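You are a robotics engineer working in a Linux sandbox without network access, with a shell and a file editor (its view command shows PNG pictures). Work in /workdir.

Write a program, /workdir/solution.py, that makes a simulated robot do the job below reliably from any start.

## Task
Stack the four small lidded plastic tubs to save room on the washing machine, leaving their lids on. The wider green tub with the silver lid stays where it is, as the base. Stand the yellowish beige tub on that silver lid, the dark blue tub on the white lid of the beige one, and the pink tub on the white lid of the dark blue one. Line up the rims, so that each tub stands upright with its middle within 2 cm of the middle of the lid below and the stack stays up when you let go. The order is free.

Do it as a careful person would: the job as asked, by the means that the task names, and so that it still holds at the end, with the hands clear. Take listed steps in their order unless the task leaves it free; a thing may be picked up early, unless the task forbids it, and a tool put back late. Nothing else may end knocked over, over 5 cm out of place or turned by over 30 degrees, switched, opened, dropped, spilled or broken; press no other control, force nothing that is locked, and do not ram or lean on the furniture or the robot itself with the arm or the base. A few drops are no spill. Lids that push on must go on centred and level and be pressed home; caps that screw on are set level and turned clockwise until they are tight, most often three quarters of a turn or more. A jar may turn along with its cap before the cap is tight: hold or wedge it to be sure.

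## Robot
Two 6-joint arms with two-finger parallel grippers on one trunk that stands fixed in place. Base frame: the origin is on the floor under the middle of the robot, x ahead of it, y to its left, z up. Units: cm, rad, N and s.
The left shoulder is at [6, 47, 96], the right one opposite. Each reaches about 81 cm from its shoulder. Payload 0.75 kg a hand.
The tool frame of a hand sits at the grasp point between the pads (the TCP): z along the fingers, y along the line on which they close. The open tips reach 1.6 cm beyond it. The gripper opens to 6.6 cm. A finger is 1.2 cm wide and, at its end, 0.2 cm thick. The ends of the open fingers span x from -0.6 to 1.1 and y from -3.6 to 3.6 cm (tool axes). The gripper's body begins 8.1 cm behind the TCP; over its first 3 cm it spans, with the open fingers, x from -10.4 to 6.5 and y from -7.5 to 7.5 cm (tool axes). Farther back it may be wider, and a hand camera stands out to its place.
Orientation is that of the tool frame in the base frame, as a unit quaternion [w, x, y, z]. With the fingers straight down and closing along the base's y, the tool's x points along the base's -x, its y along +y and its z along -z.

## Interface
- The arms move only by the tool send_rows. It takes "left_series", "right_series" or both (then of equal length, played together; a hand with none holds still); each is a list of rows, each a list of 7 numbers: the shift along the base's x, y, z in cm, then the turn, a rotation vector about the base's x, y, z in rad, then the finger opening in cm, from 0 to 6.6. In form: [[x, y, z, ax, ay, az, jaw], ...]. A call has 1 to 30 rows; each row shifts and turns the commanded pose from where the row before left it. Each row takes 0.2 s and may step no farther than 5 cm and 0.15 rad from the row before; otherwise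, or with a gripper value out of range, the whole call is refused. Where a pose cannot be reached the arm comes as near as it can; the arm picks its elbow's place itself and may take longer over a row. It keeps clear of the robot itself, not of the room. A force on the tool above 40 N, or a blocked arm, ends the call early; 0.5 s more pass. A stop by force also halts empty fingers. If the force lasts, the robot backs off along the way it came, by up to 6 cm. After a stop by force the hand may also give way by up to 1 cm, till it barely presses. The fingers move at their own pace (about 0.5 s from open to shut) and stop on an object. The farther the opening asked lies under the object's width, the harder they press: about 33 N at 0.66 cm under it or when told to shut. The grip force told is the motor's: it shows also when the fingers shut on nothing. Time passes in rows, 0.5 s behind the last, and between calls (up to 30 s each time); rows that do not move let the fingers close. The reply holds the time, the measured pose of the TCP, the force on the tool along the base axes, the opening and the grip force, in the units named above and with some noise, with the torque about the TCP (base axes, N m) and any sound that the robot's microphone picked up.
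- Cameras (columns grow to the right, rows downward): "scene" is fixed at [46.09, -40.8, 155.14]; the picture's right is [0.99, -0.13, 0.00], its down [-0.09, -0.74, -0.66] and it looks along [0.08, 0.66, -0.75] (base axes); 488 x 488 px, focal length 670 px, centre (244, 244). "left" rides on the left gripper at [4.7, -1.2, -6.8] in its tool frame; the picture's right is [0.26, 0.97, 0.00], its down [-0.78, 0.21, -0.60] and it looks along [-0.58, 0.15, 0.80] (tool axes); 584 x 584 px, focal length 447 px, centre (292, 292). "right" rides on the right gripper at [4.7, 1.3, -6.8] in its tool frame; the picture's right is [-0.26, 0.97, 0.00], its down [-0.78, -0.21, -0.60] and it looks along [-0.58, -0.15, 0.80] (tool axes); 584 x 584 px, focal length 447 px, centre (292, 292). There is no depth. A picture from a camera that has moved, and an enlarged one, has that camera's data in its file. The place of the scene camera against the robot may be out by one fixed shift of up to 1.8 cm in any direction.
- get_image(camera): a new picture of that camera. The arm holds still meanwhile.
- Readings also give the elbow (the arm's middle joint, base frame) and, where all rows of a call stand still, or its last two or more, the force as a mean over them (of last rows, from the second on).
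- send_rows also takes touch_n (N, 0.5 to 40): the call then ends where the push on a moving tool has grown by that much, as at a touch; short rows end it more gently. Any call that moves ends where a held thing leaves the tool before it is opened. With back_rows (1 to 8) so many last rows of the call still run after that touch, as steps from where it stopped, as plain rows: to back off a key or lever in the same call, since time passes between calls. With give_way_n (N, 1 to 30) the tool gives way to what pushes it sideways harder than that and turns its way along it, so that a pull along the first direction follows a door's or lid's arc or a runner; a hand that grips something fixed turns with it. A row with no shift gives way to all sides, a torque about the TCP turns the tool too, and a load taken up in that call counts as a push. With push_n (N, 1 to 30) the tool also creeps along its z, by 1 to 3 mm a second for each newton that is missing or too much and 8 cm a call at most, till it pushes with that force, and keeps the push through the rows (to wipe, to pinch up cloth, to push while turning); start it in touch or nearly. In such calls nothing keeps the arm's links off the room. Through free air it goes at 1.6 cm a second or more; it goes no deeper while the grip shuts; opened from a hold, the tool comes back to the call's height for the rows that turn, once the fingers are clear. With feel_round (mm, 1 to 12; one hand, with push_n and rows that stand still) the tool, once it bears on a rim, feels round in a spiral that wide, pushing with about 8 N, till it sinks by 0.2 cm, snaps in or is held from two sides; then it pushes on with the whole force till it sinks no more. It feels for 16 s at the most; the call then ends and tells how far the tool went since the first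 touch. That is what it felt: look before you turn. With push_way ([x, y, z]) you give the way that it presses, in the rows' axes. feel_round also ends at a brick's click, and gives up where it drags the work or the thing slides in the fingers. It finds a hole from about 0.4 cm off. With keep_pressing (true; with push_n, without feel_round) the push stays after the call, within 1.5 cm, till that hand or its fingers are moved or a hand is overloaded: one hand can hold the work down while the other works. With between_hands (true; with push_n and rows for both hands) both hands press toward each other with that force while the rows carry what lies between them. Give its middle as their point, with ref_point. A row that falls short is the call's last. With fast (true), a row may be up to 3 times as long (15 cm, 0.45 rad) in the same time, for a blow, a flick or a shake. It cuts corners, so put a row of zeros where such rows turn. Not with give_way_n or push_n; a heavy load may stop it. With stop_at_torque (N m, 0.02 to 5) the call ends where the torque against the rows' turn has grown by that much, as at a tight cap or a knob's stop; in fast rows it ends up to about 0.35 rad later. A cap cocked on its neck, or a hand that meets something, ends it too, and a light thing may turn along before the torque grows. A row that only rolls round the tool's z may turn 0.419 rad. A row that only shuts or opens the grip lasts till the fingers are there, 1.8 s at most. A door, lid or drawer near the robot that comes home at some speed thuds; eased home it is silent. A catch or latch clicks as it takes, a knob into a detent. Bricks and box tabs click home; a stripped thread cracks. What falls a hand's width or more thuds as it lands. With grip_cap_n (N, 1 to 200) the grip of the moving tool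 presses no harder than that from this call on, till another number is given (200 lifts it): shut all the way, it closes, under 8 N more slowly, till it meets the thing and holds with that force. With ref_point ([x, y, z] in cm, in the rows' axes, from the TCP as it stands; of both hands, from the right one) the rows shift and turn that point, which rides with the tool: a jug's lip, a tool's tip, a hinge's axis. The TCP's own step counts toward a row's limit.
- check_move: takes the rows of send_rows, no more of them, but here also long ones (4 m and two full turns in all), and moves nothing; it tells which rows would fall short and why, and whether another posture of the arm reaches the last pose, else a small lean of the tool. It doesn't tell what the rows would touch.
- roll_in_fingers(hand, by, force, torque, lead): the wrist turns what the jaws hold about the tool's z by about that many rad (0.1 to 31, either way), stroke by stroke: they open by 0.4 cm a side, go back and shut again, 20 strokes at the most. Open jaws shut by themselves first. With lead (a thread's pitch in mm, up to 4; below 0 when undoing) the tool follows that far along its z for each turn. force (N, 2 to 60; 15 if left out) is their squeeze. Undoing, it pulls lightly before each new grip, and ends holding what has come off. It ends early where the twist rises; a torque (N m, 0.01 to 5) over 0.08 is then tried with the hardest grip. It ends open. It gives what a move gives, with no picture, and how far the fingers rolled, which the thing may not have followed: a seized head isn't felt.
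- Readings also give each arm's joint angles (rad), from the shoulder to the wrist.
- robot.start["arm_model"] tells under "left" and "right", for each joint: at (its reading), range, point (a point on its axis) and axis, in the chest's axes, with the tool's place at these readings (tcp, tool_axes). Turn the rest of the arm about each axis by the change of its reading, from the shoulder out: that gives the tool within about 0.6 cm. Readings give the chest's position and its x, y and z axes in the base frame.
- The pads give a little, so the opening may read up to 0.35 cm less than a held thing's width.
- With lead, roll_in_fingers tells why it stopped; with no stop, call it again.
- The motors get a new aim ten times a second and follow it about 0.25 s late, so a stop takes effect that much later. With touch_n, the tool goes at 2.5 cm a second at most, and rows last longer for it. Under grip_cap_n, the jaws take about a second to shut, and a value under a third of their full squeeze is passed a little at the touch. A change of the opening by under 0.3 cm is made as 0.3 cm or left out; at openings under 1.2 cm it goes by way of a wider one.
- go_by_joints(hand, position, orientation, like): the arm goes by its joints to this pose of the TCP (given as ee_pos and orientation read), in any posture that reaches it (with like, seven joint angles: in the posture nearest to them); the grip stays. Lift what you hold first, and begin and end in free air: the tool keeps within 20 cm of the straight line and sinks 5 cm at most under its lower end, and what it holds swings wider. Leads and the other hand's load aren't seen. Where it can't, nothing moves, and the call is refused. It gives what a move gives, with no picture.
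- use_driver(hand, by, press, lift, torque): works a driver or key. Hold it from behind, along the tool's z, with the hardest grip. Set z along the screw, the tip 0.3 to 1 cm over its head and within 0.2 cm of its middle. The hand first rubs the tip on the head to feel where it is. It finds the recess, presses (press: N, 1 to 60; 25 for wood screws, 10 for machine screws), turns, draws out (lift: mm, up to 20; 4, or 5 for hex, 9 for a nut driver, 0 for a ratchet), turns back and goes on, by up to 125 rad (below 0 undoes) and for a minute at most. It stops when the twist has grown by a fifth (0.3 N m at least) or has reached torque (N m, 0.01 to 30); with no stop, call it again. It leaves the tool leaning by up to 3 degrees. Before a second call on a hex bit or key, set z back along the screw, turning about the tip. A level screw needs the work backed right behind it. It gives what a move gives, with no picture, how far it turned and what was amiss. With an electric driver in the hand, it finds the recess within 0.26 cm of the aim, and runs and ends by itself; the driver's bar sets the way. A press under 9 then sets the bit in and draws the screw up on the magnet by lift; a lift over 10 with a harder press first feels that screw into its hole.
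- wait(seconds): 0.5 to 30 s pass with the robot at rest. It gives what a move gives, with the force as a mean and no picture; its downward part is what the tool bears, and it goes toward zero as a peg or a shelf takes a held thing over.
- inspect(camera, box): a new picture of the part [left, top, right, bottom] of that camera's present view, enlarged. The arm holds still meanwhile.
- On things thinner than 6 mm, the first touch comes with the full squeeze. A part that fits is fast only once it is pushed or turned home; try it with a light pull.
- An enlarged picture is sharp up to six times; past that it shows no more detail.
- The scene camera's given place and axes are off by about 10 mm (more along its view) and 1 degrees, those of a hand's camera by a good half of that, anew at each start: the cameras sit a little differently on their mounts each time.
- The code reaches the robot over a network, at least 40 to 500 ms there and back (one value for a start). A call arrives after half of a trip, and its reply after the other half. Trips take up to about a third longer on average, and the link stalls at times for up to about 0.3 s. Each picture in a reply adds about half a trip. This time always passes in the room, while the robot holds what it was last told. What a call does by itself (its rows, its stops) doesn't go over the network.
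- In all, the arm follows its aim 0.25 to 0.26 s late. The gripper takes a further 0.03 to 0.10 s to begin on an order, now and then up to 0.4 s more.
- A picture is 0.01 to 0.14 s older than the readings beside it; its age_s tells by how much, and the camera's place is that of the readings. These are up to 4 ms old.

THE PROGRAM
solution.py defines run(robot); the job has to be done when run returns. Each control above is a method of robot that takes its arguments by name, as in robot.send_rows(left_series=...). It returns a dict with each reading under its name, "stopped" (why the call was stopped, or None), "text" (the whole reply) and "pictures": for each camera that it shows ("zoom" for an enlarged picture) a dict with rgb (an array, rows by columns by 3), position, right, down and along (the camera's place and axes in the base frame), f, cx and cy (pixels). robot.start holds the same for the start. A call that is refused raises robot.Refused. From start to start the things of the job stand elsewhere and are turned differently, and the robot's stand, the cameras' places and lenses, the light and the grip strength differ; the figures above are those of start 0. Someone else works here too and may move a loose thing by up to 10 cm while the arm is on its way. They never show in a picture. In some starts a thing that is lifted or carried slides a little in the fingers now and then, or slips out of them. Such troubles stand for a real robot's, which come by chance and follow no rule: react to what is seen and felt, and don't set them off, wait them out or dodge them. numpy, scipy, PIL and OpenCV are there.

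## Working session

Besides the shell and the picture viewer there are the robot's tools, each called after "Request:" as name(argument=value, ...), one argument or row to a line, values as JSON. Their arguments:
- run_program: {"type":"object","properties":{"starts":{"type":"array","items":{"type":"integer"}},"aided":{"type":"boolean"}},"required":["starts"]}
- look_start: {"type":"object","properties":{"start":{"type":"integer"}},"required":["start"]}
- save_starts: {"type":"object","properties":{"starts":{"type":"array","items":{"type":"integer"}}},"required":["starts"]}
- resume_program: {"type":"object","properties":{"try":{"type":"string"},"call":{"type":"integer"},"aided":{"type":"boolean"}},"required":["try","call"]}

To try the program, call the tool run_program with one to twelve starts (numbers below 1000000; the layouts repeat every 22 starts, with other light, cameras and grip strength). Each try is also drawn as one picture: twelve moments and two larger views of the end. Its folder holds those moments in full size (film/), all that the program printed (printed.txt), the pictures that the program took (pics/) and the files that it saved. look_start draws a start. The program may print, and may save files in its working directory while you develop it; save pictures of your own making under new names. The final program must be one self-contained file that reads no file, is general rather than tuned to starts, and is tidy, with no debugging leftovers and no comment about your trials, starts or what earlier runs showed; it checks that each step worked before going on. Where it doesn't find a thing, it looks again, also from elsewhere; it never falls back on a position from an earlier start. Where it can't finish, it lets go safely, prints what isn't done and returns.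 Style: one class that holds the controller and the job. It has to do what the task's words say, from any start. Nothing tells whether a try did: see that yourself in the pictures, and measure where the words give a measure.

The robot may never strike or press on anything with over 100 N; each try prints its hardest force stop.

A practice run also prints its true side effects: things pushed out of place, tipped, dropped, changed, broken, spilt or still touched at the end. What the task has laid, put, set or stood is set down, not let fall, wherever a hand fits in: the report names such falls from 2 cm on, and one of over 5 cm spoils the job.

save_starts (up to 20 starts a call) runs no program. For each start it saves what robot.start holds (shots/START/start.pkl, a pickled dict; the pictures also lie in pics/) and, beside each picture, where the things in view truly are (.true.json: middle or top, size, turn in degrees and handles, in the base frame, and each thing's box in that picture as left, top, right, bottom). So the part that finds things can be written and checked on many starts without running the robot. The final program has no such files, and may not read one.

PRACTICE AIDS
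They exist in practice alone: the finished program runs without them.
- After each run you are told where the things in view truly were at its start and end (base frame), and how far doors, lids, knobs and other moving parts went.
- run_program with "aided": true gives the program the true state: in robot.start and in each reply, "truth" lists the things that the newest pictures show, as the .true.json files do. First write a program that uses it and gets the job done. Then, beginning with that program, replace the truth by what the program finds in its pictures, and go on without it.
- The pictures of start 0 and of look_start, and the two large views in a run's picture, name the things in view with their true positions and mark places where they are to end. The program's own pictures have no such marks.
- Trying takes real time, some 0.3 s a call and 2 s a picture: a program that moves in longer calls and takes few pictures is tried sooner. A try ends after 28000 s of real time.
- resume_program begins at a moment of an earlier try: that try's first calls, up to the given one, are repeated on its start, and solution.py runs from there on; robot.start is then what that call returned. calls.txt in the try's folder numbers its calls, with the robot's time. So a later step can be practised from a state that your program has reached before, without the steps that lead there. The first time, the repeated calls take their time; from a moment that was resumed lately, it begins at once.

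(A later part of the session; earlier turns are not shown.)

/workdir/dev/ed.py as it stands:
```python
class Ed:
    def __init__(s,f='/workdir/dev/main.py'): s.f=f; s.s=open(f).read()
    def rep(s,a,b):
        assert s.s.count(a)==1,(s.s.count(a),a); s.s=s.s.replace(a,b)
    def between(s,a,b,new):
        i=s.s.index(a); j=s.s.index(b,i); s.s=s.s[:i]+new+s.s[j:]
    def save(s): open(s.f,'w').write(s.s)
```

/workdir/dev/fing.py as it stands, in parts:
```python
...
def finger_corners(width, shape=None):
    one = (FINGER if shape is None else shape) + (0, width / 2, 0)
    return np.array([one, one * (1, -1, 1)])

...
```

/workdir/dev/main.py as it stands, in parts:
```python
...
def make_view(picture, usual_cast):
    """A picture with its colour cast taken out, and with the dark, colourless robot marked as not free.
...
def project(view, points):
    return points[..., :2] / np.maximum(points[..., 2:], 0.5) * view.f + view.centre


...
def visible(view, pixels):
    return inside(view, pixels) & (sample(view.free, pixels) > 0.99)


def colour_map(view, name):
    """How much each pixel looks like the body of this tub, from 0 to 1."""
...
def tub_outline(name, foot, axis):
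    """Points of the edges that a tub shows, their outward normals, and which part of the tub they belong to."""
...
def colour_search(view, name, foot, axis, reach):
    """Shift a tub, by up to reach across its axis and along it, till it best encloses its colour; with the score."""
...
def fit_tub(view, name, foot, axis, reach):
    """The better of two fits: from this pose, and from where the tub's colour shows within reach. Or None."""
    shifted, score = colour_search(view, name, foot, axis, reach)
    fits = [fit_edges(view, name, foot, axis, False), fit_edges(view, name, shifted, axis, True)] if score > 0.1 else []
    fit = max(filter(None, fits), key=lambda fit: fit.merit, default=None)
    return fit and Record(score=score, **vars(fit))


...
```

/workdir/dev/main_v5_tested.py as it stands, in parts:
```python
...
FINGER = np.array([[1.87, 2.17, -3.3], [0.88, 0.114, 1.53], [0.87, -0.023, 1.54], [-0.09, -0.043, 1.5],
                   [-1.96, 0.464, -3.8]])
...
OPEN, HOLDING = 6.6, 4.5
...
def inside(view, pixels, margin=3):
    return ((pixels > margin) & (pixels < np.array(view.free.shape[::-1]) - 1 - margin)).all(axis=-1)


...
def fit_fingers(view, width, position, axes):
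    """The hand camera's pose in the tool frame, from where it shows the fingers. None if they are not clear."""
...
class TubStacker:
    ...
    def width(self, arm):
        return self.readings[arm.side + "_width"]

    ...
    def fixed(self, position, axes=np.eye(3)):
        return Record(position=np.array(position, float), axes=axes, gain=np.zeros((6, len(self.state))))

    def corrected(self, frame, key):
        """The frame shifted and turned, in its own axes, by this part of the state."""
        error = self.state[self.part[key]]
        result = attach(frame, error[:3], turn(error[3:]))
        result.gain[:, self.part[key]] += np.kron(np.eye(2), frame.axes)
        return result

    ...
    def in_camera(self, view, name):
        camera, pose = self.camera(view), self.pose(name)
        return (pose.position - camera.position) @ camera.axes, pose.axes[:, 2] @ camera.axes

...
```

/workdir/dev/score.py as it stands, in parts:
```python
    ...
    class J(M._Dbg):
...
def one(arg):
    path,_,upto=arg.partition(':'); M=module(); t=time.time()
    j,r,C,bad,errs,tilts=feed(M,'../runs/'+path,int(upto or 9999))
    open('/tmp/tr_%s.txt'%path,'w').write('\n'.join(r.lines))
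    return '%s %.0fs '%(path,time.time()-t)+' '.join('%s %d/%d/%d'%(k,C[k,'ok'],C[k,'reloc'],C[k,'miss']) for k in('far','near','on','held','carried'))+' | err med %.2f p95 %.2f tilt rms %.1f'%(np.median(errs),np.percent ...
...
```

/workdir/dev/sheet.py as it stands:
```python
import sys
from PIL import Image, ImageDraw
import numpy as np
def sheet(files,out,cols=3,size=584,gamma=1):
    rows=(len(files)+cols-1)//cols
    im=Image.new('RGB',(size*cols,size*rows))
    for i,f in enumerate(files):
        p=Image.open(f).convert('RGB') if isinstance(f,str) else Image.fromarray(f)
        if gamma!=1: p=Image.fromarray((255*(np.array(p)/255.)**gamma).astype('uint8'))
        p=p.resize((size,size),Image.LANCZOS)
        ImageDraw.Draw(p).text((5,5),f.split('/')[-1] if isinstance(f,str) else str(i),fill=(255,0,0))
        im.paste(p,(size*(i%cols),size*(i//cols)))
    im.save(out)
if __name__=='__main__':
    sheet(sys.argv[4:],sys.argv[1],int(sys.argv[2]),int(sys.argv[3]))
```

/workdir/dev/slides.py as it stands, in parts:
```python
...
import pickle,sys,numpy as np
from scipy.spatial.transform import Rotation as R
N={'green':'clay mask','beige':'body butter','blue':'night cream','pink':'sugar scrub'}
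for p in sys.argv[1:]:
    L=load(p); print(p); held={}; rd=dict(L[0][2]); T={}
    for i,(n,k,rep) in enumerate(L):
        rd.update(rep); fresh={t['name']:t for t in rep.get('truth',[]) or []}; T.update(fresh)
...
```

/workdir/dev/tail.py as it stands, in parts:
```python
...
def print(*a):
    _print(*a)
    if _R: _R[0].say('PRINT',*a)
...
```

View /workdir/dev/a.png

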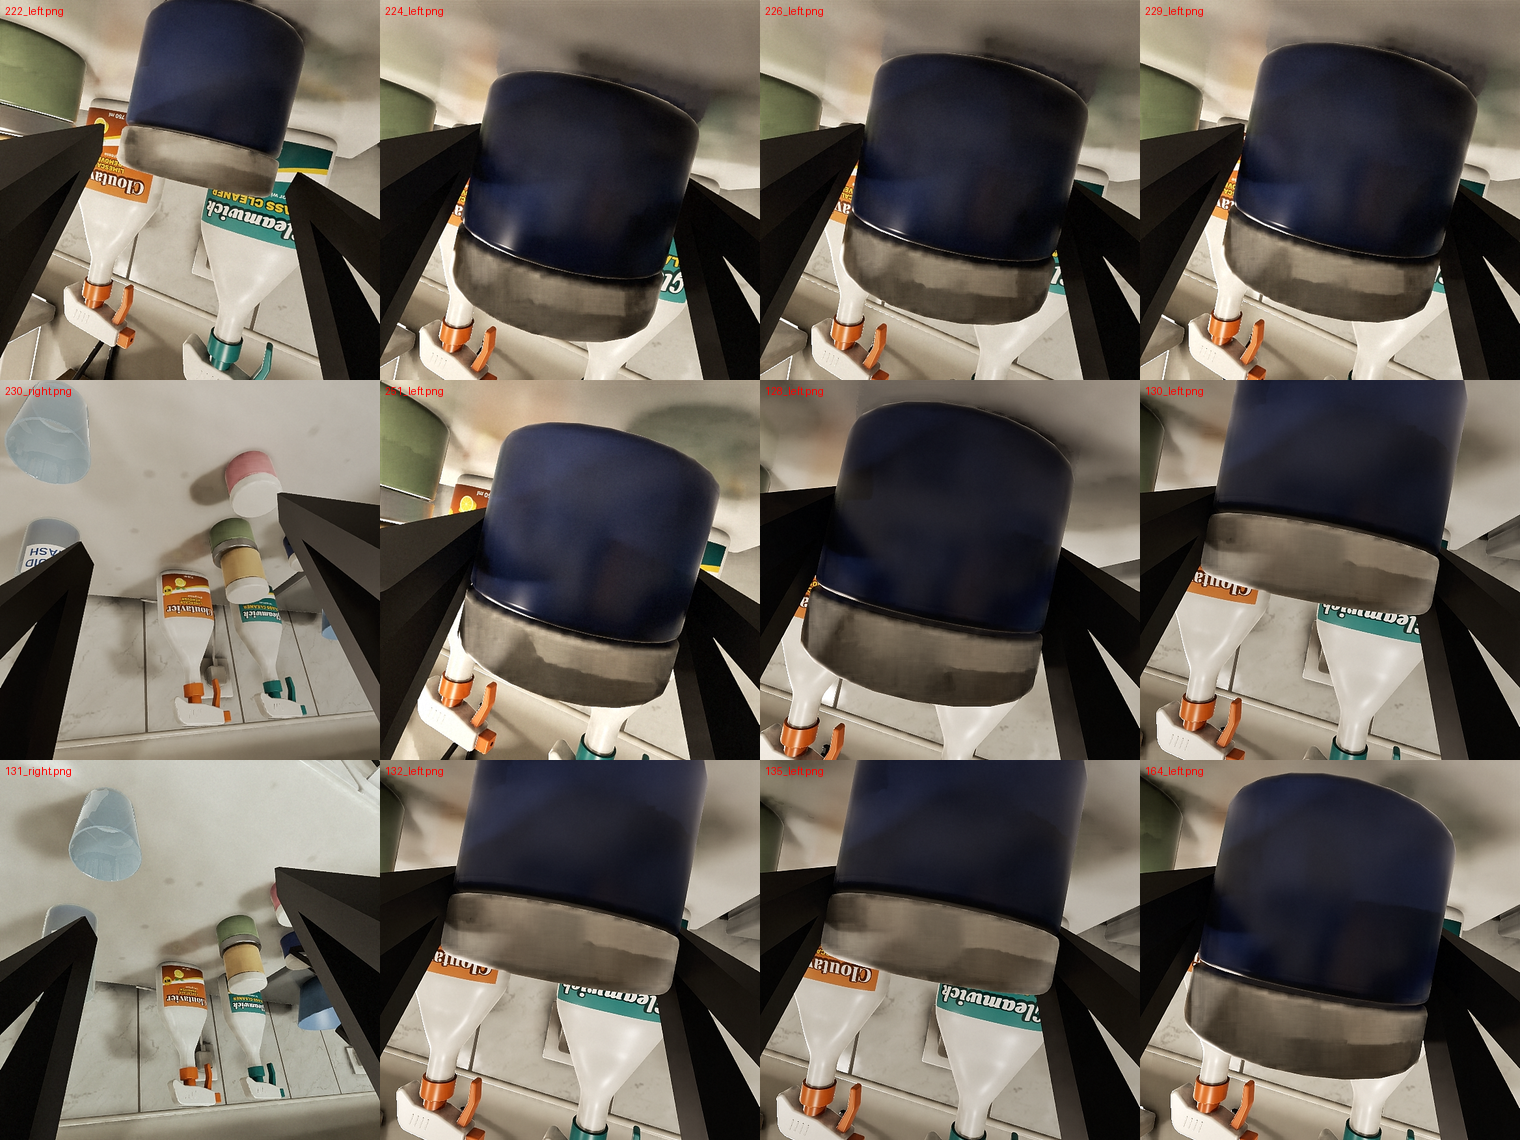

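```bash
cd /workdir/dev; export OMP_NUM_THREADS=1 OPENBLAS_NUM_THREADS=1; cat > one.py <<'E'
import sys,json,numpy as np,cv2
from PIL import Image
import main as M
from sheet import sheet
def load(f):
    d=json.load(open(f+'.json')); d['rgb']=np.array(Image.open(f+'.png').convert('RGB')); return d
A='../runs/028_start6618/pics/'
cast=M.make_view(load(A+'005_left'),None).cast
ims=[]
true=np.array([62.9,16.0,85.0])
off=np.zeros(3); ax=None
for n in ('222','224','226','229'):
    p=load(A+n+'_left'); v=M.make_view(p,cast)
    foot=(true+off-v.position)@v.axes; axis=(M.UP if ax is None else ax)@v.axes
    sh,sc=M.colour_search(v,'blue',foot,axis,(2.5,1.0))
    pts,_,k=M.tub_outline('blue',foot,axis)
    fit=M.fit_tub(v,'blue',foot,axis,(2.5,1.0))
    print(n,'cast',v.cast.round(2),cast.round(2),'score %.2f'%sc,'vis %.2f'%M.visible(v,M.project(v,pts[k!=M.LID])).mean(),fit and (round(fit.edges,2),round(fit.seen,2)))
    if fit:
        off=v.position+v.axes@(fit.middle-fit.axis*2.75)-true; ax=v.axes@fit.axis; print(off.round(2),ax.round(3))
    cm=np.dstack([M.colour_map(v,'blue')*200]*2+[np.maximum(M.colour_map(v,'blue')*200,(1-v.free)*120)]).astype(np.uint8)
    for q in M.project(v,pts): cv2.circle(cm,tuple(int(x) for x in q),2,(0,255,0),-1)
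    ims.append(cm)
    print('  body px',[(int(v.hue[y,x]),round(float(v.vivid[y,x]),2),round(float(v.shade[y,x]),2)) for y,x in ((150,300),(250,200),(250,300),(250,400),(330,400),(200,450))])
sheet(ims,'a.png',4,380)
E
python one.py
```

```text
222 cast [ 0.05 -0.1 ] [ 0.05 -0.1 ] score 0.99 vis 0.67 (np.float64(0.88), np.float64(0.6))
[1.41 2.2  0.26] [-0.022  0.091  0.996]
  body px [(103, 0.37, 0.27), (-54, 0.17, 0.44), (-55, 0.06, 0.78), (-48, 0.13, 0.52), (176, 0.21, 0.45), (-56, 0.09, 0.52)]
224 cast [ 0.09 -0.13] [ 0.05 -0.1 ] score 0.98 vis 0.39 (np.float64(0.9), np.float64(0.35))
[1.4  2.15 0.25] [0.03  0.09  0.995]
  body px [(96, 0.36, 0.17), (99, 0.43, 0.29), (108, 0.37, 0.29), (105, 0.46, 0.14), (102, 0.56, 0.1), (76, 0.16, 0.1)]
226 cast [ 0.08 -0.13] [ 0.05 -0.1 ] score 0.98 vis 0.43 None
  body px [(103, 0.43, 0.21), (103, 0.46, 0.27), (105, 0.41, 0.29), (101, 0.45, 0.18), (94, 0.4, 0.08), (87, 0.21, 0.16)]
229 cast [ 0.08 -0.13] [ 0.05 -0.1 ] score 0.99 vis 0.38 None
  body px [(102, 0.42, 0.25), (102, 0.48, 0.29), (105, 0.43, 0.29), (102, 0.45, 0.21), (96, 0.36, 0.15), (104, 0.32, 0.16)]
```

View /workdir/dev/a.png

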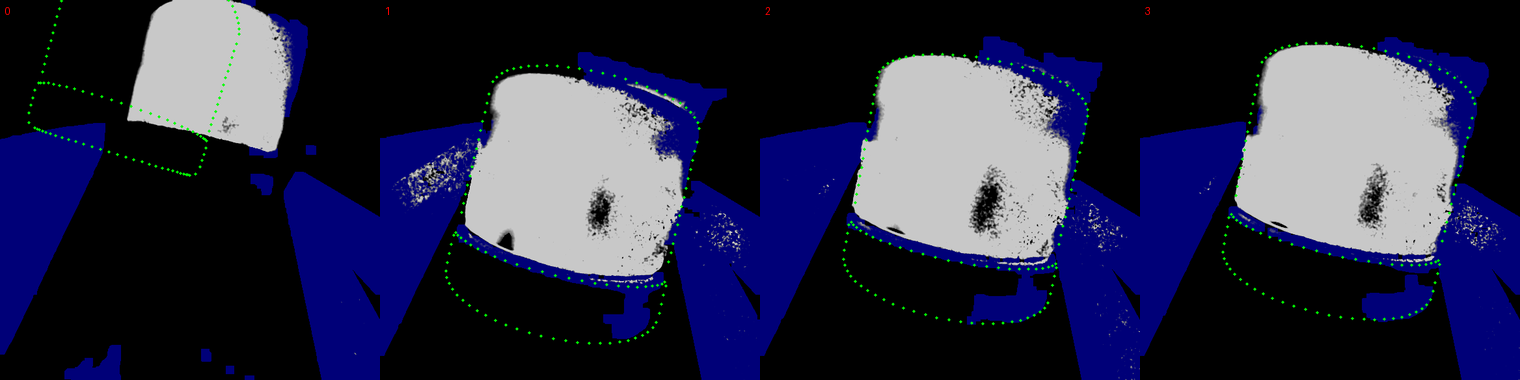

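```bash
cd /workdir/dev; cat score.py; ls ../runs/*/log_00.pkl | sed 's#../runs/##; s#/log_00.pkl##' | tr '\n' ' '; df -h /workdir | tail -1
```

```text
"""score.py [-v] run[:upto] ... : feed logged pictures to the filter and score it against the truth"""
from replay import *
from multiprocessing import Pool
import collections,time,cv2
cv2.setNumThreads(1)
V='-v' in sys.argv
def warp(p):
    g=os.environ.get('CAST'); 
    if not g: return p
    r,gg,b,blur,noise=map(float,g.split(',')); x=p['rgb'].astype(np.float32)*(r,gg,b)
    if blur: x=cv2.GaussianBlur(x,(0,0),blur)
    if noise: x=x+np.random.RandomState(0).randn(*x.shape)*noise
    return {**p,'rgb':np.clip(x,0,255).astype(np.uint8)}
def feed(M,path,upto,hook=None):
    L=load(path)[:upto]; r=M._Rec(Stub(L)); C=collections.Counter(); bad=[]; errs=[]; tilts=[]
    class J(M._Dbg):
        def track(s,view,name):
            if hook: hook(s,view,name,len(r.log)-1,L)
            s._n=len(s._fits); o=super().track(view,name)
            if o is not None:
                t=s.tubs[name]; kind='held' if t.holder is view.arm else 'carried' if t.holder else 'on' if t.support else 'near' if s.in_camera(view,name)[0][2]<17 else 'far'
                res='miss' if not o else 'ok' if len(s._fits)-s._n==1 and '*' not in s._fits[-1] else 'reloc'
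                C[kind,res]+=1
                if res!='ok': bad.append('%d:%s%s%s'%(len(r.log)-1,name[:2],kind[0],('LOST' if name in s.lost else '') if res=='miss' else '*'))
            return o
    j=J(r)
    for i,(n,k,rep) in enumerate(L[1:],1):
        r.note(rep); r.log.append(None)
        if 'refused' in rep: continue
        if n=='get_image':
            a=j.arms[k['camera']]
            if a.held: j.loosen(a.held,[0.1,0.1,0.1,0.015,0.015,0])
            for nm in j.tubs:
                if not j.tubs[nm].holder and np.linalg.norm(j.foot(nm)+3*M.UP-j.tool(a).position)<7: j.loosen(nm,[.15,.15,0,0,0,0])
            v=j.study(a,warp(rep['pictures'][k['camera']]))
            if i>20 and 'green' in j.tubs:
                T=r.truth; e=lambda nm:(lambda p:p.position+p.axes[:,2]*M.TUBS[nm].body/2-T[M._N[nm]+' jar']['centre'])(j.pose(nm))
                for nm in v.seen-{'green'}:
                    if M._N[nm]+' jar' in r.fresh:
                        d=np.linalg.norm(e(nm)-e('green')); errs.append(d)
                        if d>0.7: bad.append('E%d:%s%.1f'%(i,nm[:2],d))
                        if j.tubs[nm].holder: tilts.append(np.degrees(np.arccos(min(j.pose(nm).axes[2,2],1)))-(r.fresh[M._N[nm]+' jar'].get('tilt') or 0))
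        else:
            old={s:j.angles(a) for s,a in j.arms.items()}; j.readings.update(rep)
            for s,a in j.arms.items():
                if s+'_series' in k:
                    j.loosen(s+' joints',0.0005+0.004*np.minimum(np.abs(j.angles(a)-old[s]),0.5)); jaw=k[s+'_series'][-1][6]; w=j.width(a)
                    if a.held and w<4.5: nm,f=a.held,j.foot(a.held); a.held=None; j.stand(nm,f,3.0); j.lost.add(nm)
                    elif a.held and jaw>0: nm,f=a.held,j.foot(a.held); a.held=None; j.stand(nm,f,0.5)
                    elif not a.held and jaw==0 and w>4.5: j.hold(a,min(j.tubs,key=lambda nm:np.linalg.norm(j.foot(nm)+3*M.UP-j.tool(a).position)))
    return j,r,C,bad,errs,tilts
def one(arg):
    path,_,upto=arg.partition(':'); M=module(); t=time.time()
    j,r,C,bad,errs,tilts=feed(M,'../runs/'+path,int(upto or 9999))
    open('/tmp/tr_%s.txt'%path,'w').write('\n'.join(r.lines))
    return '%s %.0fs '%(path,time.time()-t)+' '.join('%s %d/%d/%d'%(k,C[k,'ok'],C[k,'reloc'],C[k,'miss']) for k in('far','near','on','held','carried'))+' | err med %.2f p95 %.2f tilt rms %.1f'%(np.median(errs),np.percentile(errs,95),np.sqrt(np.mean(np.square(tilts or [0]))))+('\n     '+' '.join(bad[:45]) if V else '')
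if __name__=='__main__':
    with Pool(1) as p:
        for o in p.imap(one,[a for a in sys.argv[1:] if a!='-v']): print(o,flush=True)
015_start20 015_start23 015_start25 015_start33 015_start35 015_start37 016_start110 016_start116 016_start117 016_start119 016_start120 016_start121 016_start125 016_start127 016_start128 016_start129 016_start130 016_start131 020_start31337 020_start48211 020_start524287 020_start999983 026_start3014 026_start3017 026_start3022 026_start3024 026_start3029 026_start3032 026_start3033 026_start3034 026_start48211 026_start524287 /dev/vda        252G  9.1G   73G  12% /
```

```bash
cd /workdir/dev; export OMP_NUM_THREADS=1 OPENBLAS_NUM_THREADS=1; cat replay.py; python - <<'E'
s=open('score.py').read()
s=s.replace("    if blur: x=","    x=255*(x/255)**float(os.environ.get('GAMMA',1))\n    if blur: x=")
open('score.py','w').write(s)
E
R="026_start3014 026_start3022 026_start3029 026_start3033 026_start48211 016_start110 016_start128"
python score.py $R; echo dark; CAST=1.05,1,0.9,0,2 GAMMA=1.25 python score.py $R
```

```text
import sys,pickle,os,importlib.util
sys.path.insert(0,'/workdir/dev')
import numpy as np
import glob
def load(path):
    return [c for f in sorted(glob.glob(path+'/log*.pkl')) for c in pickle.load(open(f,'rb'))]
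class End(Exception): pass
class Stub:
    class Refused(Exception): pass
    def __init__(s,L,upto=None): s.L=L; s.i=0; s.start=L[0][2]; s.upto=upto or len(L)
    def __getattr__(s,name):
        def g(**k):
            s.i+=1
            if s.i>=s.upto: raise End()
            n,kk,r=s.L[s.i]
            if n!=name or kk.get('camera')!=k.get('camera'): raise End(f'diverged at {s.i}: {n} vs {name}')
            return r
        return g
def module(path=None):
    src=open(path).read() if path else open("/workdir/dev/main.py").read()+open('/workdir/dev/tail.py').read()
    import types; m=types.ModuleType('sol'); exec(compile(src,'sol','exec'),m.__dict__); return m
def survey_only(M,path,upto=None):
    """feed the pictures of the survey to the filter, whatever the moves were"""
    L=pickle.load(open(path,'rb')); r=M._Rec(Stub(L)); j=M._Dbg(r); views=[]
    for i,(n,k,rep) in enumerate(L[1:],1):
        r.note(rep); r.log.append(None)
        if n in('get_image','inspect'):
            views.append(j.study(j.arms[k['camera']],list(rep['pictures'].values())[0]))
            if n=='inspect' and upto is None or i==upto: break
        else:
            old={s:j.angles(a) for s,a in j.arms.items()}; j.readings.update(rep)
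            for s,a in j.arms.items():
                if s+'_series' in k: j.loosen(s+' joints',0.0005+0.004*np.minimum(np.abs(j.angles(a)-old[s]),0.5))
    return j,views,r
026_start3014 19s far 133/0/2 near 28/0/0 on 42/0/0 held 40/0/0 carried 22/0/0 | err med 0.24 p95 0.33 tilt rms 0.5
026_start3022 19s far 116/0/0 near 30/0/0 on 67/0/0 held 29/4/0 carried 17/0/0 | err med 0.06 p95 0.16 tilt rms 1.1
026_start3029 11s far 77/0/0 near 15/0/1 on 35/0/0 held 21/0/0 carried 12/0/0 | err med 0.13 p95 0.24 tilt rms 0.6
026_start3033 14s far 110/0/0 near 19/0/0 on 32/0/0 held 30/0/0 carried 15/0/0 | err med 0.06 p95 0.14 tilt rms 0.6
026_start48211 13s far 94/0/0 near 19/0/0 on 35/0/0 held 24/0/1 carried 14/0/0 | err med 0.08 p95 0.16 tilt rms 0.9
016_start110 14s far 108/0/0 near 15/0/0 on 34/0/0 held 30/0/0 carried 18/0/0 | err med 0.20 p95 0.31 tilt rms 0.5
016_start128 15s far 102/0/1 near 26/0/0 on 37/0/0 held 29/2/0 carried 12/0/0 | err med 0.08 p95 0.25 tilt rms 0.9
dark
026_start3014 21s far 130/0/1 near 27/0/1 on 42/0/0 held 40/0/0 carried 22/0/0 | err med 0.25 p95 0.33 tilt rms 0.5
026_start3022 23s far 114/0/6 near 29/0/0 on 69/0/5 held 29/4/0 carried 17/0/0 | err med 0.07 p95 0.17 tilt rms 1.1
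026_start3029 14s far 76/0/0 near 17/0/3 on 35/0/0 held 21/0/0 carried 12/0/0 | err med 0.13 p95 0.21 tilt rms 0.6
026_start3033 18s far 107/0/1 near 19/0/2 on 32/0/0 held 30/0/0 carried 14/0/0 | err med 0.05 p95 0.14 tilt rms 0.6
026_start48211 15s far 93/0/4 near 18/0/1 on 35/0/0 held 25/0/0 carried 13/0/0 | err med 0.08 p95 0.16 tilt rms 0.8
016_start110 17s far 103/0/0 near 15/0/1 on 33/0/0 held 30/0/0 carried 17/0/0 | err med 0.20 p95 0.30 tilt rms 0.5
016_start128 17s far 97/1/2 near 23/0/0 on 37/0/0 held 28/2/1 carried 11/0/1 | err med 0.09 p95 0.29 tilt rms 1.2
```

```bash
cd /workdir/dev; export OMP_NUM_THREADS=1 OPENBLAS_NUM_THREADS=1; python - <<'E'
s=open('score.py').read()
s=s.replace("""            return o
    j=J(r)""","""            else:
                f,ax=s.in_camera(view,name); m=f+ax*3
                if np.linalg.norm(m)<13 and M.inside(view,M.project(view,m[None]),100).all(): C['blind']+=1; bad.append('%d:%sBLIND'%(len(r.log)-1,name[:2]))
            return o
    j=J(r)""")
s=s.replace("+' | err med","+' blind %d'%C['blind']+' | err med")
open('score.py','w').write(s)
E
R="026_start3014 026_start3022 026_start3029 026_start3033 026_start48211 016_start110 016_start128"
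echo before; python score.py $R;  echo dark; CAST=1.05,1,0.9,0,2 GAMMA=1.25 python score.py $R
python - <<'E'
from ed import Ed
e=Ed()
e.rep('''def finger_outline(width, position, axes):
    """Points and outward normals of the fingers' edges, for a camera with this pose in the tool frame."""
    points, normals = [], []
    for way in (1, -1):
        corners = ((FINGER + (0, width / 2, 0)) * (1, way, 1) - position) @ axes
        for a, b''','''def finger_corners(width, position, axes):
    """The corners of the two fingers' outlines, for a camera with this pose in the tool frame."""
    return np.array([((FINGER + (0, width / 2, 0)) * (1, way, 1) - position) @ axes for way in (1, -1)])


def finger_outline(width, position, axes):
    """Points and outward normals of the fingers' edges."""
    points, normals = [], []
    for way, corners in zip((1, -1), finger_corners(width, position, axes)):
        for a, b''')
e.rep('''        """The free pixels, less those of the tubs in front of this one."""
''','''        """The free pixels, less those of the tubs in front of this one.

        At the hand, the fingers are all of the robot that can hide a tub; what else is dark there is shadow."""
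''')
e.rep('''        for other, pose in poses.items():
            points = tub_outline(other, *pose)[0]
''','''        if ranges[name] < AT_HAND:
            mount = self.corrected(self.fixed(*view.mount), view.arm.side)
            corners = project(view, finger_corners(self.width(view.arm), mount.position, mount.axes))
            fingers = cv2.fillPoly(np.zeros_like(free), list(np.round(corners).astype(np.int32)), 1.0)
            free = np.maximum(free, 1 - cv2.dilate(fingers, np.ones((25, 25))))
        for other, pose in poses.items():
            points = tub_outline(other, *pose)[0]
''')
e.rep('''OPEN, HOLDING = 6.6, 4.5
''','''OPEN, HOLDING = 6.6, 4.5
AT_HAND = 14.0
''')
e.save()
E
echo after; python score.py $R;  echo dark; CAST=1.05,1,0.9,0,2 GAMMA=1.25 python score.py $R
```

```text
before
026_start3014 19s far 133/0/2 near 28/0/0 on 42/0/0 held 40/0/0 carried 22/0/0 blind 0 | err med 0.24 p95 0.33 tilt rms 0.5
026_start3022 17s far 116/0/0 near 30/0/0 on 67/0/0 held 29/4/0 carried 17/0/0 blind 0 | err med 0.06 p95 0.16 tilt rms 1.1
026_start3029 11s far 77/0/0 near 15/0/1 on 35/0/0 held 21/0/0 carried 12/0/0 blind 0 | err med 0.13 p95 0.24 tilt rms 0.6
026_start3033 14s far 110/0/0 near 19/0/0 on 32/0/0 held 30/0/0 carried 15/0/0 blind 0 | err med 0.06 p95 0.14 tilt rms 0.6
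026_start48211 13s far 94/0/0 near 19/0/0 on 35/0/0 held 24/0/1 carried 14/0/0 blind 0 | err med 0.08 p95 0.16 tilt rms 0.9
016_start110 14s far 108/0/0 near 15/0/0 on 34/0/0 held 30/0/0 carried 18/0/0 blind 1 | err med 0.20 p95 0.31 tilt rms 0.5
016_start128 15s far 102/0/1 near 26/0/0 on 37/0/0 held 29/2/0 carried 12/0/0 blind 0 | err med 0.08 p95 0.25 tilt rms 0.9
dark
026_start3014 21s far 130/0/1 near 27/0/1 on 42/0/0 held 40/0/0 carried 22/0/0 blind 0 | err med 0.25 p95 0.33 tilt rms 0.5
026_start3022 22s far 114/0/6 near 29/0/0 on 69/0/5 held 29/4/0 carried 17/0/0 blind 0 | err med 0.07 p95 0.17 tilt rms 1.1
026_start3029 14s far 76/0/0 near 17/0/3 on 35/0/0 held 21/0/0 carried 12/0/0 blind 0 | err med 0.13 p95 0.21 tilt rms 0.6
026_start3033 18s far 107/0/1 near 19/0/2 on 32/0/0 held 30/0/0 carried 14/0/0 blind 0 | err med 0.05 p95 0.14 tilt rms 0.6
026_start48211 16s far 93/0/4 near 18/0/1 on 35/0/0 held 25/0/0 carried 13/0/0 blind 0 | err med 0.08 p95 0.16 tilt rms 0.8
016_start110 17s far 103/0/0 near 15/0/1 on 33/0/0 held 30/0/0 carried 17/0/0 blind 0 | err med 0.20 p95 0.30 tilt rms 0.5
016_start128 17s far 97/1/2 near 23/0/0 on 37/0/0 held 28/2/1 carried 11/0/1 blind 0 | err med 0.09 p95 0.29 tilt rms 1.2
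after
026_start3014 20s far 133/0/2 near 28/0/0 on 42/0/0 held 40/0/0 carried 22/0/0 blind 0 | err med 0.24 p95 0.33 tilt rms 0.5
026_start3022 19s far 116/0/1 near 30/0/0 on 68/0/0 held 29/4/0 carried 17/0/0 blind 0 | err med 0.06 p95 0.16 tilt rms 1.1
026_start3029 12s far 76/0/0 near 17/0/1 on 35/0/0 held 21/0/0 carried 12/0/0 blind 0 | err med 0.12 p95 0.23 tilt rms 0.7
026_start3033 15s far 110/0/0 near 19/0/0 on 32/0/0 held 30/0/0 carried 15/0/0 blind 0 | err med 0.05 p95 0.15 tilt rms 0.6
026_start48211 13s far 94/0/0 near 19/0/0 on 35/0/0 held 25/0/0 carried 14/0/0 blind 0 | err med 0.08 p95 0.16 tilt rms 0.8
016_start110 16s far 108/0/0 near 16/0/0 on 34/0/0 held 30/0/0 carried 18/0/0 blind 0 | err med 0.20 p95 0.32 tilt rms 0.5
016_start128 16s far 103/0/0 near 26/0/0 on 37/0/0 held 29/2/0 carried 12/0/0 blind 0 | err med 0.08 p95 0.27 tilt rms 0.9
dark
026_start3014 24s far 130/0/1 near 27/0/1 on 42/0/0 held 39/0/1 carried 22/0/0 blind 0 | err med 0.24 p95 0.33 tilt rms 0.5
026_start3022 27s far 114/0/6 near 29/0/0 on 69/0/4 held 29/4/0 carried 17/0/0 blind 0 | err med 0.07 p95 0.17 tilt rms 1.2
026_start3029 16s far 76/0/0 near 17/0/3 on 35/0/0 held 21/0/0 carried 12/0/0 blind 0 | err med 0.13 p95 0.21 tilt rms 0.7
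026_start3033 21s far 107/0/1 near 19/0/2 on 32/0/0 held 30/0/0 carried 14/0/0 blind 0 | err med 0.05 p95 0.14 tilt rms 0.6
026_start48211 18s far 93/0/4 near 18/0/1 on 35/0/0 held 25/0/0 carried 13/0/0 blind 0 | err med 0.08 p95 0.16 tilt rms 0.7
016_start110 18s far 103/0/0 near 15/0/1 on 33/0/0 held 30/0/0 carried 17/0/1 blind 0 | err med 0.20 p95 0.30 tilt rms 0.5
016_start128 18s far 97/1/2 near 23/0/0 on 37/0/0 held 29/2/0 carried 11/0/1 blind 0 | err med 0.09 p95 0.28 tilt rms 0.9
```

```bash
cd /workdir/dev; export OMP_NUM_THREADS=1 OPENBLAS_NUM_THREADS=1; python - <<'E'
s=open('one.py').read()
s=s.replace("ims=[]\n","""ims=[]
from scipy.spatial.transform import Rotation as R
mp,ma=np.array([4.7,-1.2,-6.8]),R.from_matrix(np.column_stack([[.26,.97,0],[-.78,.21,-.6],[-.58,.15,.8]])).as_matrix()
ff=M.fit_fingers(M.make_view(load(A+'005_left'),None),6.6,mp,ma); print(ff.position)
""")
s=s.replace("    foot=(true","""    c=M.project(v,M.finger_corners(6.6,ff.position,ff.axes)); fi=cv2.fillPoly(np.zeros_like(v.free),list(np.round(c).astype(np.int32)),1.0)
    v.free=np.maximum(v.free,1-cv2.dilate(fi,np.ones((25,25))))
    foot=(true""")
open('one.py','w').write(s)
E
python one.py | grep -v body
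```

```text
[ 5.13133134 -1.64383295 -6.9017515 ]
222 cast [ 0.05 -0.1 ] [ 0.05 -0.1 ] score 0.89 vis 0.67 (np.float64(0.83), np.float64(0.86))
[1.39 2.21 0.25] [-0.02   0.091  0.996]
224 cast [ 0.09 -0.13] [ 0.05 -0.1 ] score 0.91 vis 0.86 (np.float64(0.9), np.float64(0.83))
[1.44 2.13 0.27] [0.015 0.093 0.996]
226 cast [ 0.08 -0.13] [ 0.05 -0.1 ] score 0.92 vis 0.84 (np.float64(0.82), np.float64(0.82))
[1.38 2.08 0.26] [0.026 0.094 0.995]
229 cast [ 0.08 -0.13] [ 0.05 -0.1 ] score 0.95 vis 0.84 (np.float64(0.88), np.float64(0.82))
[1.35 2.2  0.25] [0.034 0.08  0.996]
```

View /workdir/dev/a.png

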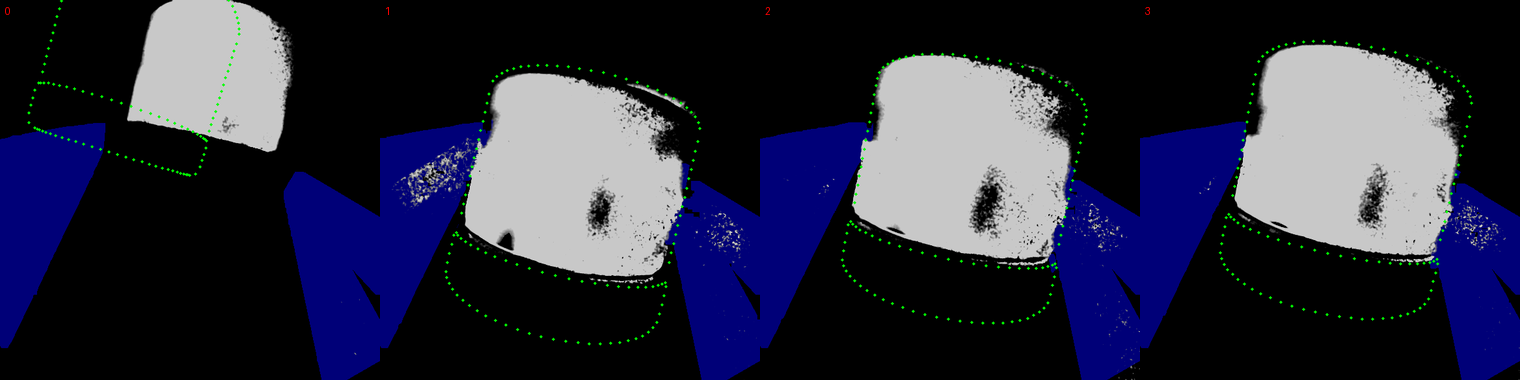

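```bash
cd /workdir/dev; export OMP_NUM_THREADS=1 OPENBLAS_NUM_THREADS=1; python score.py 016_start116 016_start117 016_start119 016_start120 016_start121 016_start125 016_start127 016_start129 016_start130 016_start131 020_start31337 020_start999983 026_start3017 026_start3032 026_start3034 026_start524287 015_start33 015_start37; cp main.py main_v6.py; cp main.py ../solution.py; python -m pyflakes main.py 2>&1 | head; awk 'length>120' main.py | wc -l
```

```text
016_start116 16s far 92/0/3 near 25/0/0 on 45/0/1 held 27/1/1 carried 15/0/0 blind 0 | err med 0.20 p95 0.31 tilt rms 0.7
016_start117 12s far 79/0/1 near 15/0/0 on 30/0/0 held 25/0/0 carried 13/0/0 blind 0 | err med 0.06 p95 0.14 tilt rms 0.6
016_start119 15s far 108/0/0 near 13/0/0 on 40/0/0 held 27/1/0 carried 14/0/0 blind 0 | err med 0.08 p95 0.24 tilt rms 0.6
016_start120 15s far 93/0/0 near 19/0/0 on 33/0/0 held 25/0/0 carried 13/0/0 blind 0 | err med 0.07 p95 0.15 tilt rms 0.8
016_start121 20s far 96/0/2 near 28/0/0 on 86/0/0 held 37/2/0 carried 23/0/0 blind 0 | err med 0.11 p95 0.20 tilt rms 0.8
016_start125 11s far 66/0/0 near 18/0/0 on 37/0/0 held 17/0/0 carried 8/0/0 blind 0 | err med 0.11 p95 0.31 tilt rms 0.5
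016_start127 15s far 88/0/1 near 23/0/0 on 36/0/0 held 24/0/0 carried 12/0/0 blind 0 | err med 0.06 p95 0.16 tilt rms 0.8
016_start129 16s far 87/0/0 near 16/0/1 on 34/0/0 held 25/0/0 carried 13/0/0 blind 0 | err med 0.07 p95 0.15 tilt rms 0.5
016_start130 14s far 89/0/0 near 17/0/0 on 32/0/0 held 25/0/0 carried 13/0/0 blind 0 | err med 0.07 p95 0.18 tilt rms 0.6
016_start131 17s far 98/0/0 near 16/0/1 on 42/0/0 held 30/0/0 carried 18/0/0 blind 0 | err med 0.08 p95 0.16 tilt rms 0.6
020_start31337 13s far 93/0/1 near 17/0/0 on 33/0/0 held 24/0/0 carried 12/0/0 blind 0 | err med 0.09 p95 0.25 tilt rms 1.0
020_start999983 13s far 89/0/0 near 20/0/0 on 38/0/0 held 24/0/0 carried 12/0/0 blind 0 | err med 0.08 p95 0.21 tilt rms 0.8
026_start3017 13s far 98/0/0 near 16/0/0 on 35/0/0 held 24/0/0 carried 12/0/0 blind 0 | err med 0.07 p95 0.14 tilt rms 0.7
026_start3032 19s far 140/0/0 near 32/0/1 on 42/0/0 held 42/0/0 carried 23/0/1 blind 0 | err med 0.07 p95 0.22 tilt rms 0.8
026_start3034 17s far 133/0/1 near 31/0/0 on 40/0/0 held 36/0/0 carried 17/0/0 blind 0 | err med 0.08 p95 0.19 tilt rms 0.7
026_start524287 16s far 110/0/1 near 28/0/0 on 37/0/0 held 29/2/0 carried 16/0/0 blind 0 | err med 0.07 p95 0.18 tilt rms 0.7
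015_start33 18s far 123/0/2 near 22/0/0 on 57/0/0 held 29/0/0 carried 15/0/0 blind 0 | err med 0.09 p95 0.15 tilt rms 0.7
015_start37 16s far 112/0/0 near 20/0/1 on 58/0/0 held 25/0/0 carried 16/0/0 blind 0 | err med 0.12 p95 0.28 tilt rms 0.5
python3.13: No module named pyflakes
0
```

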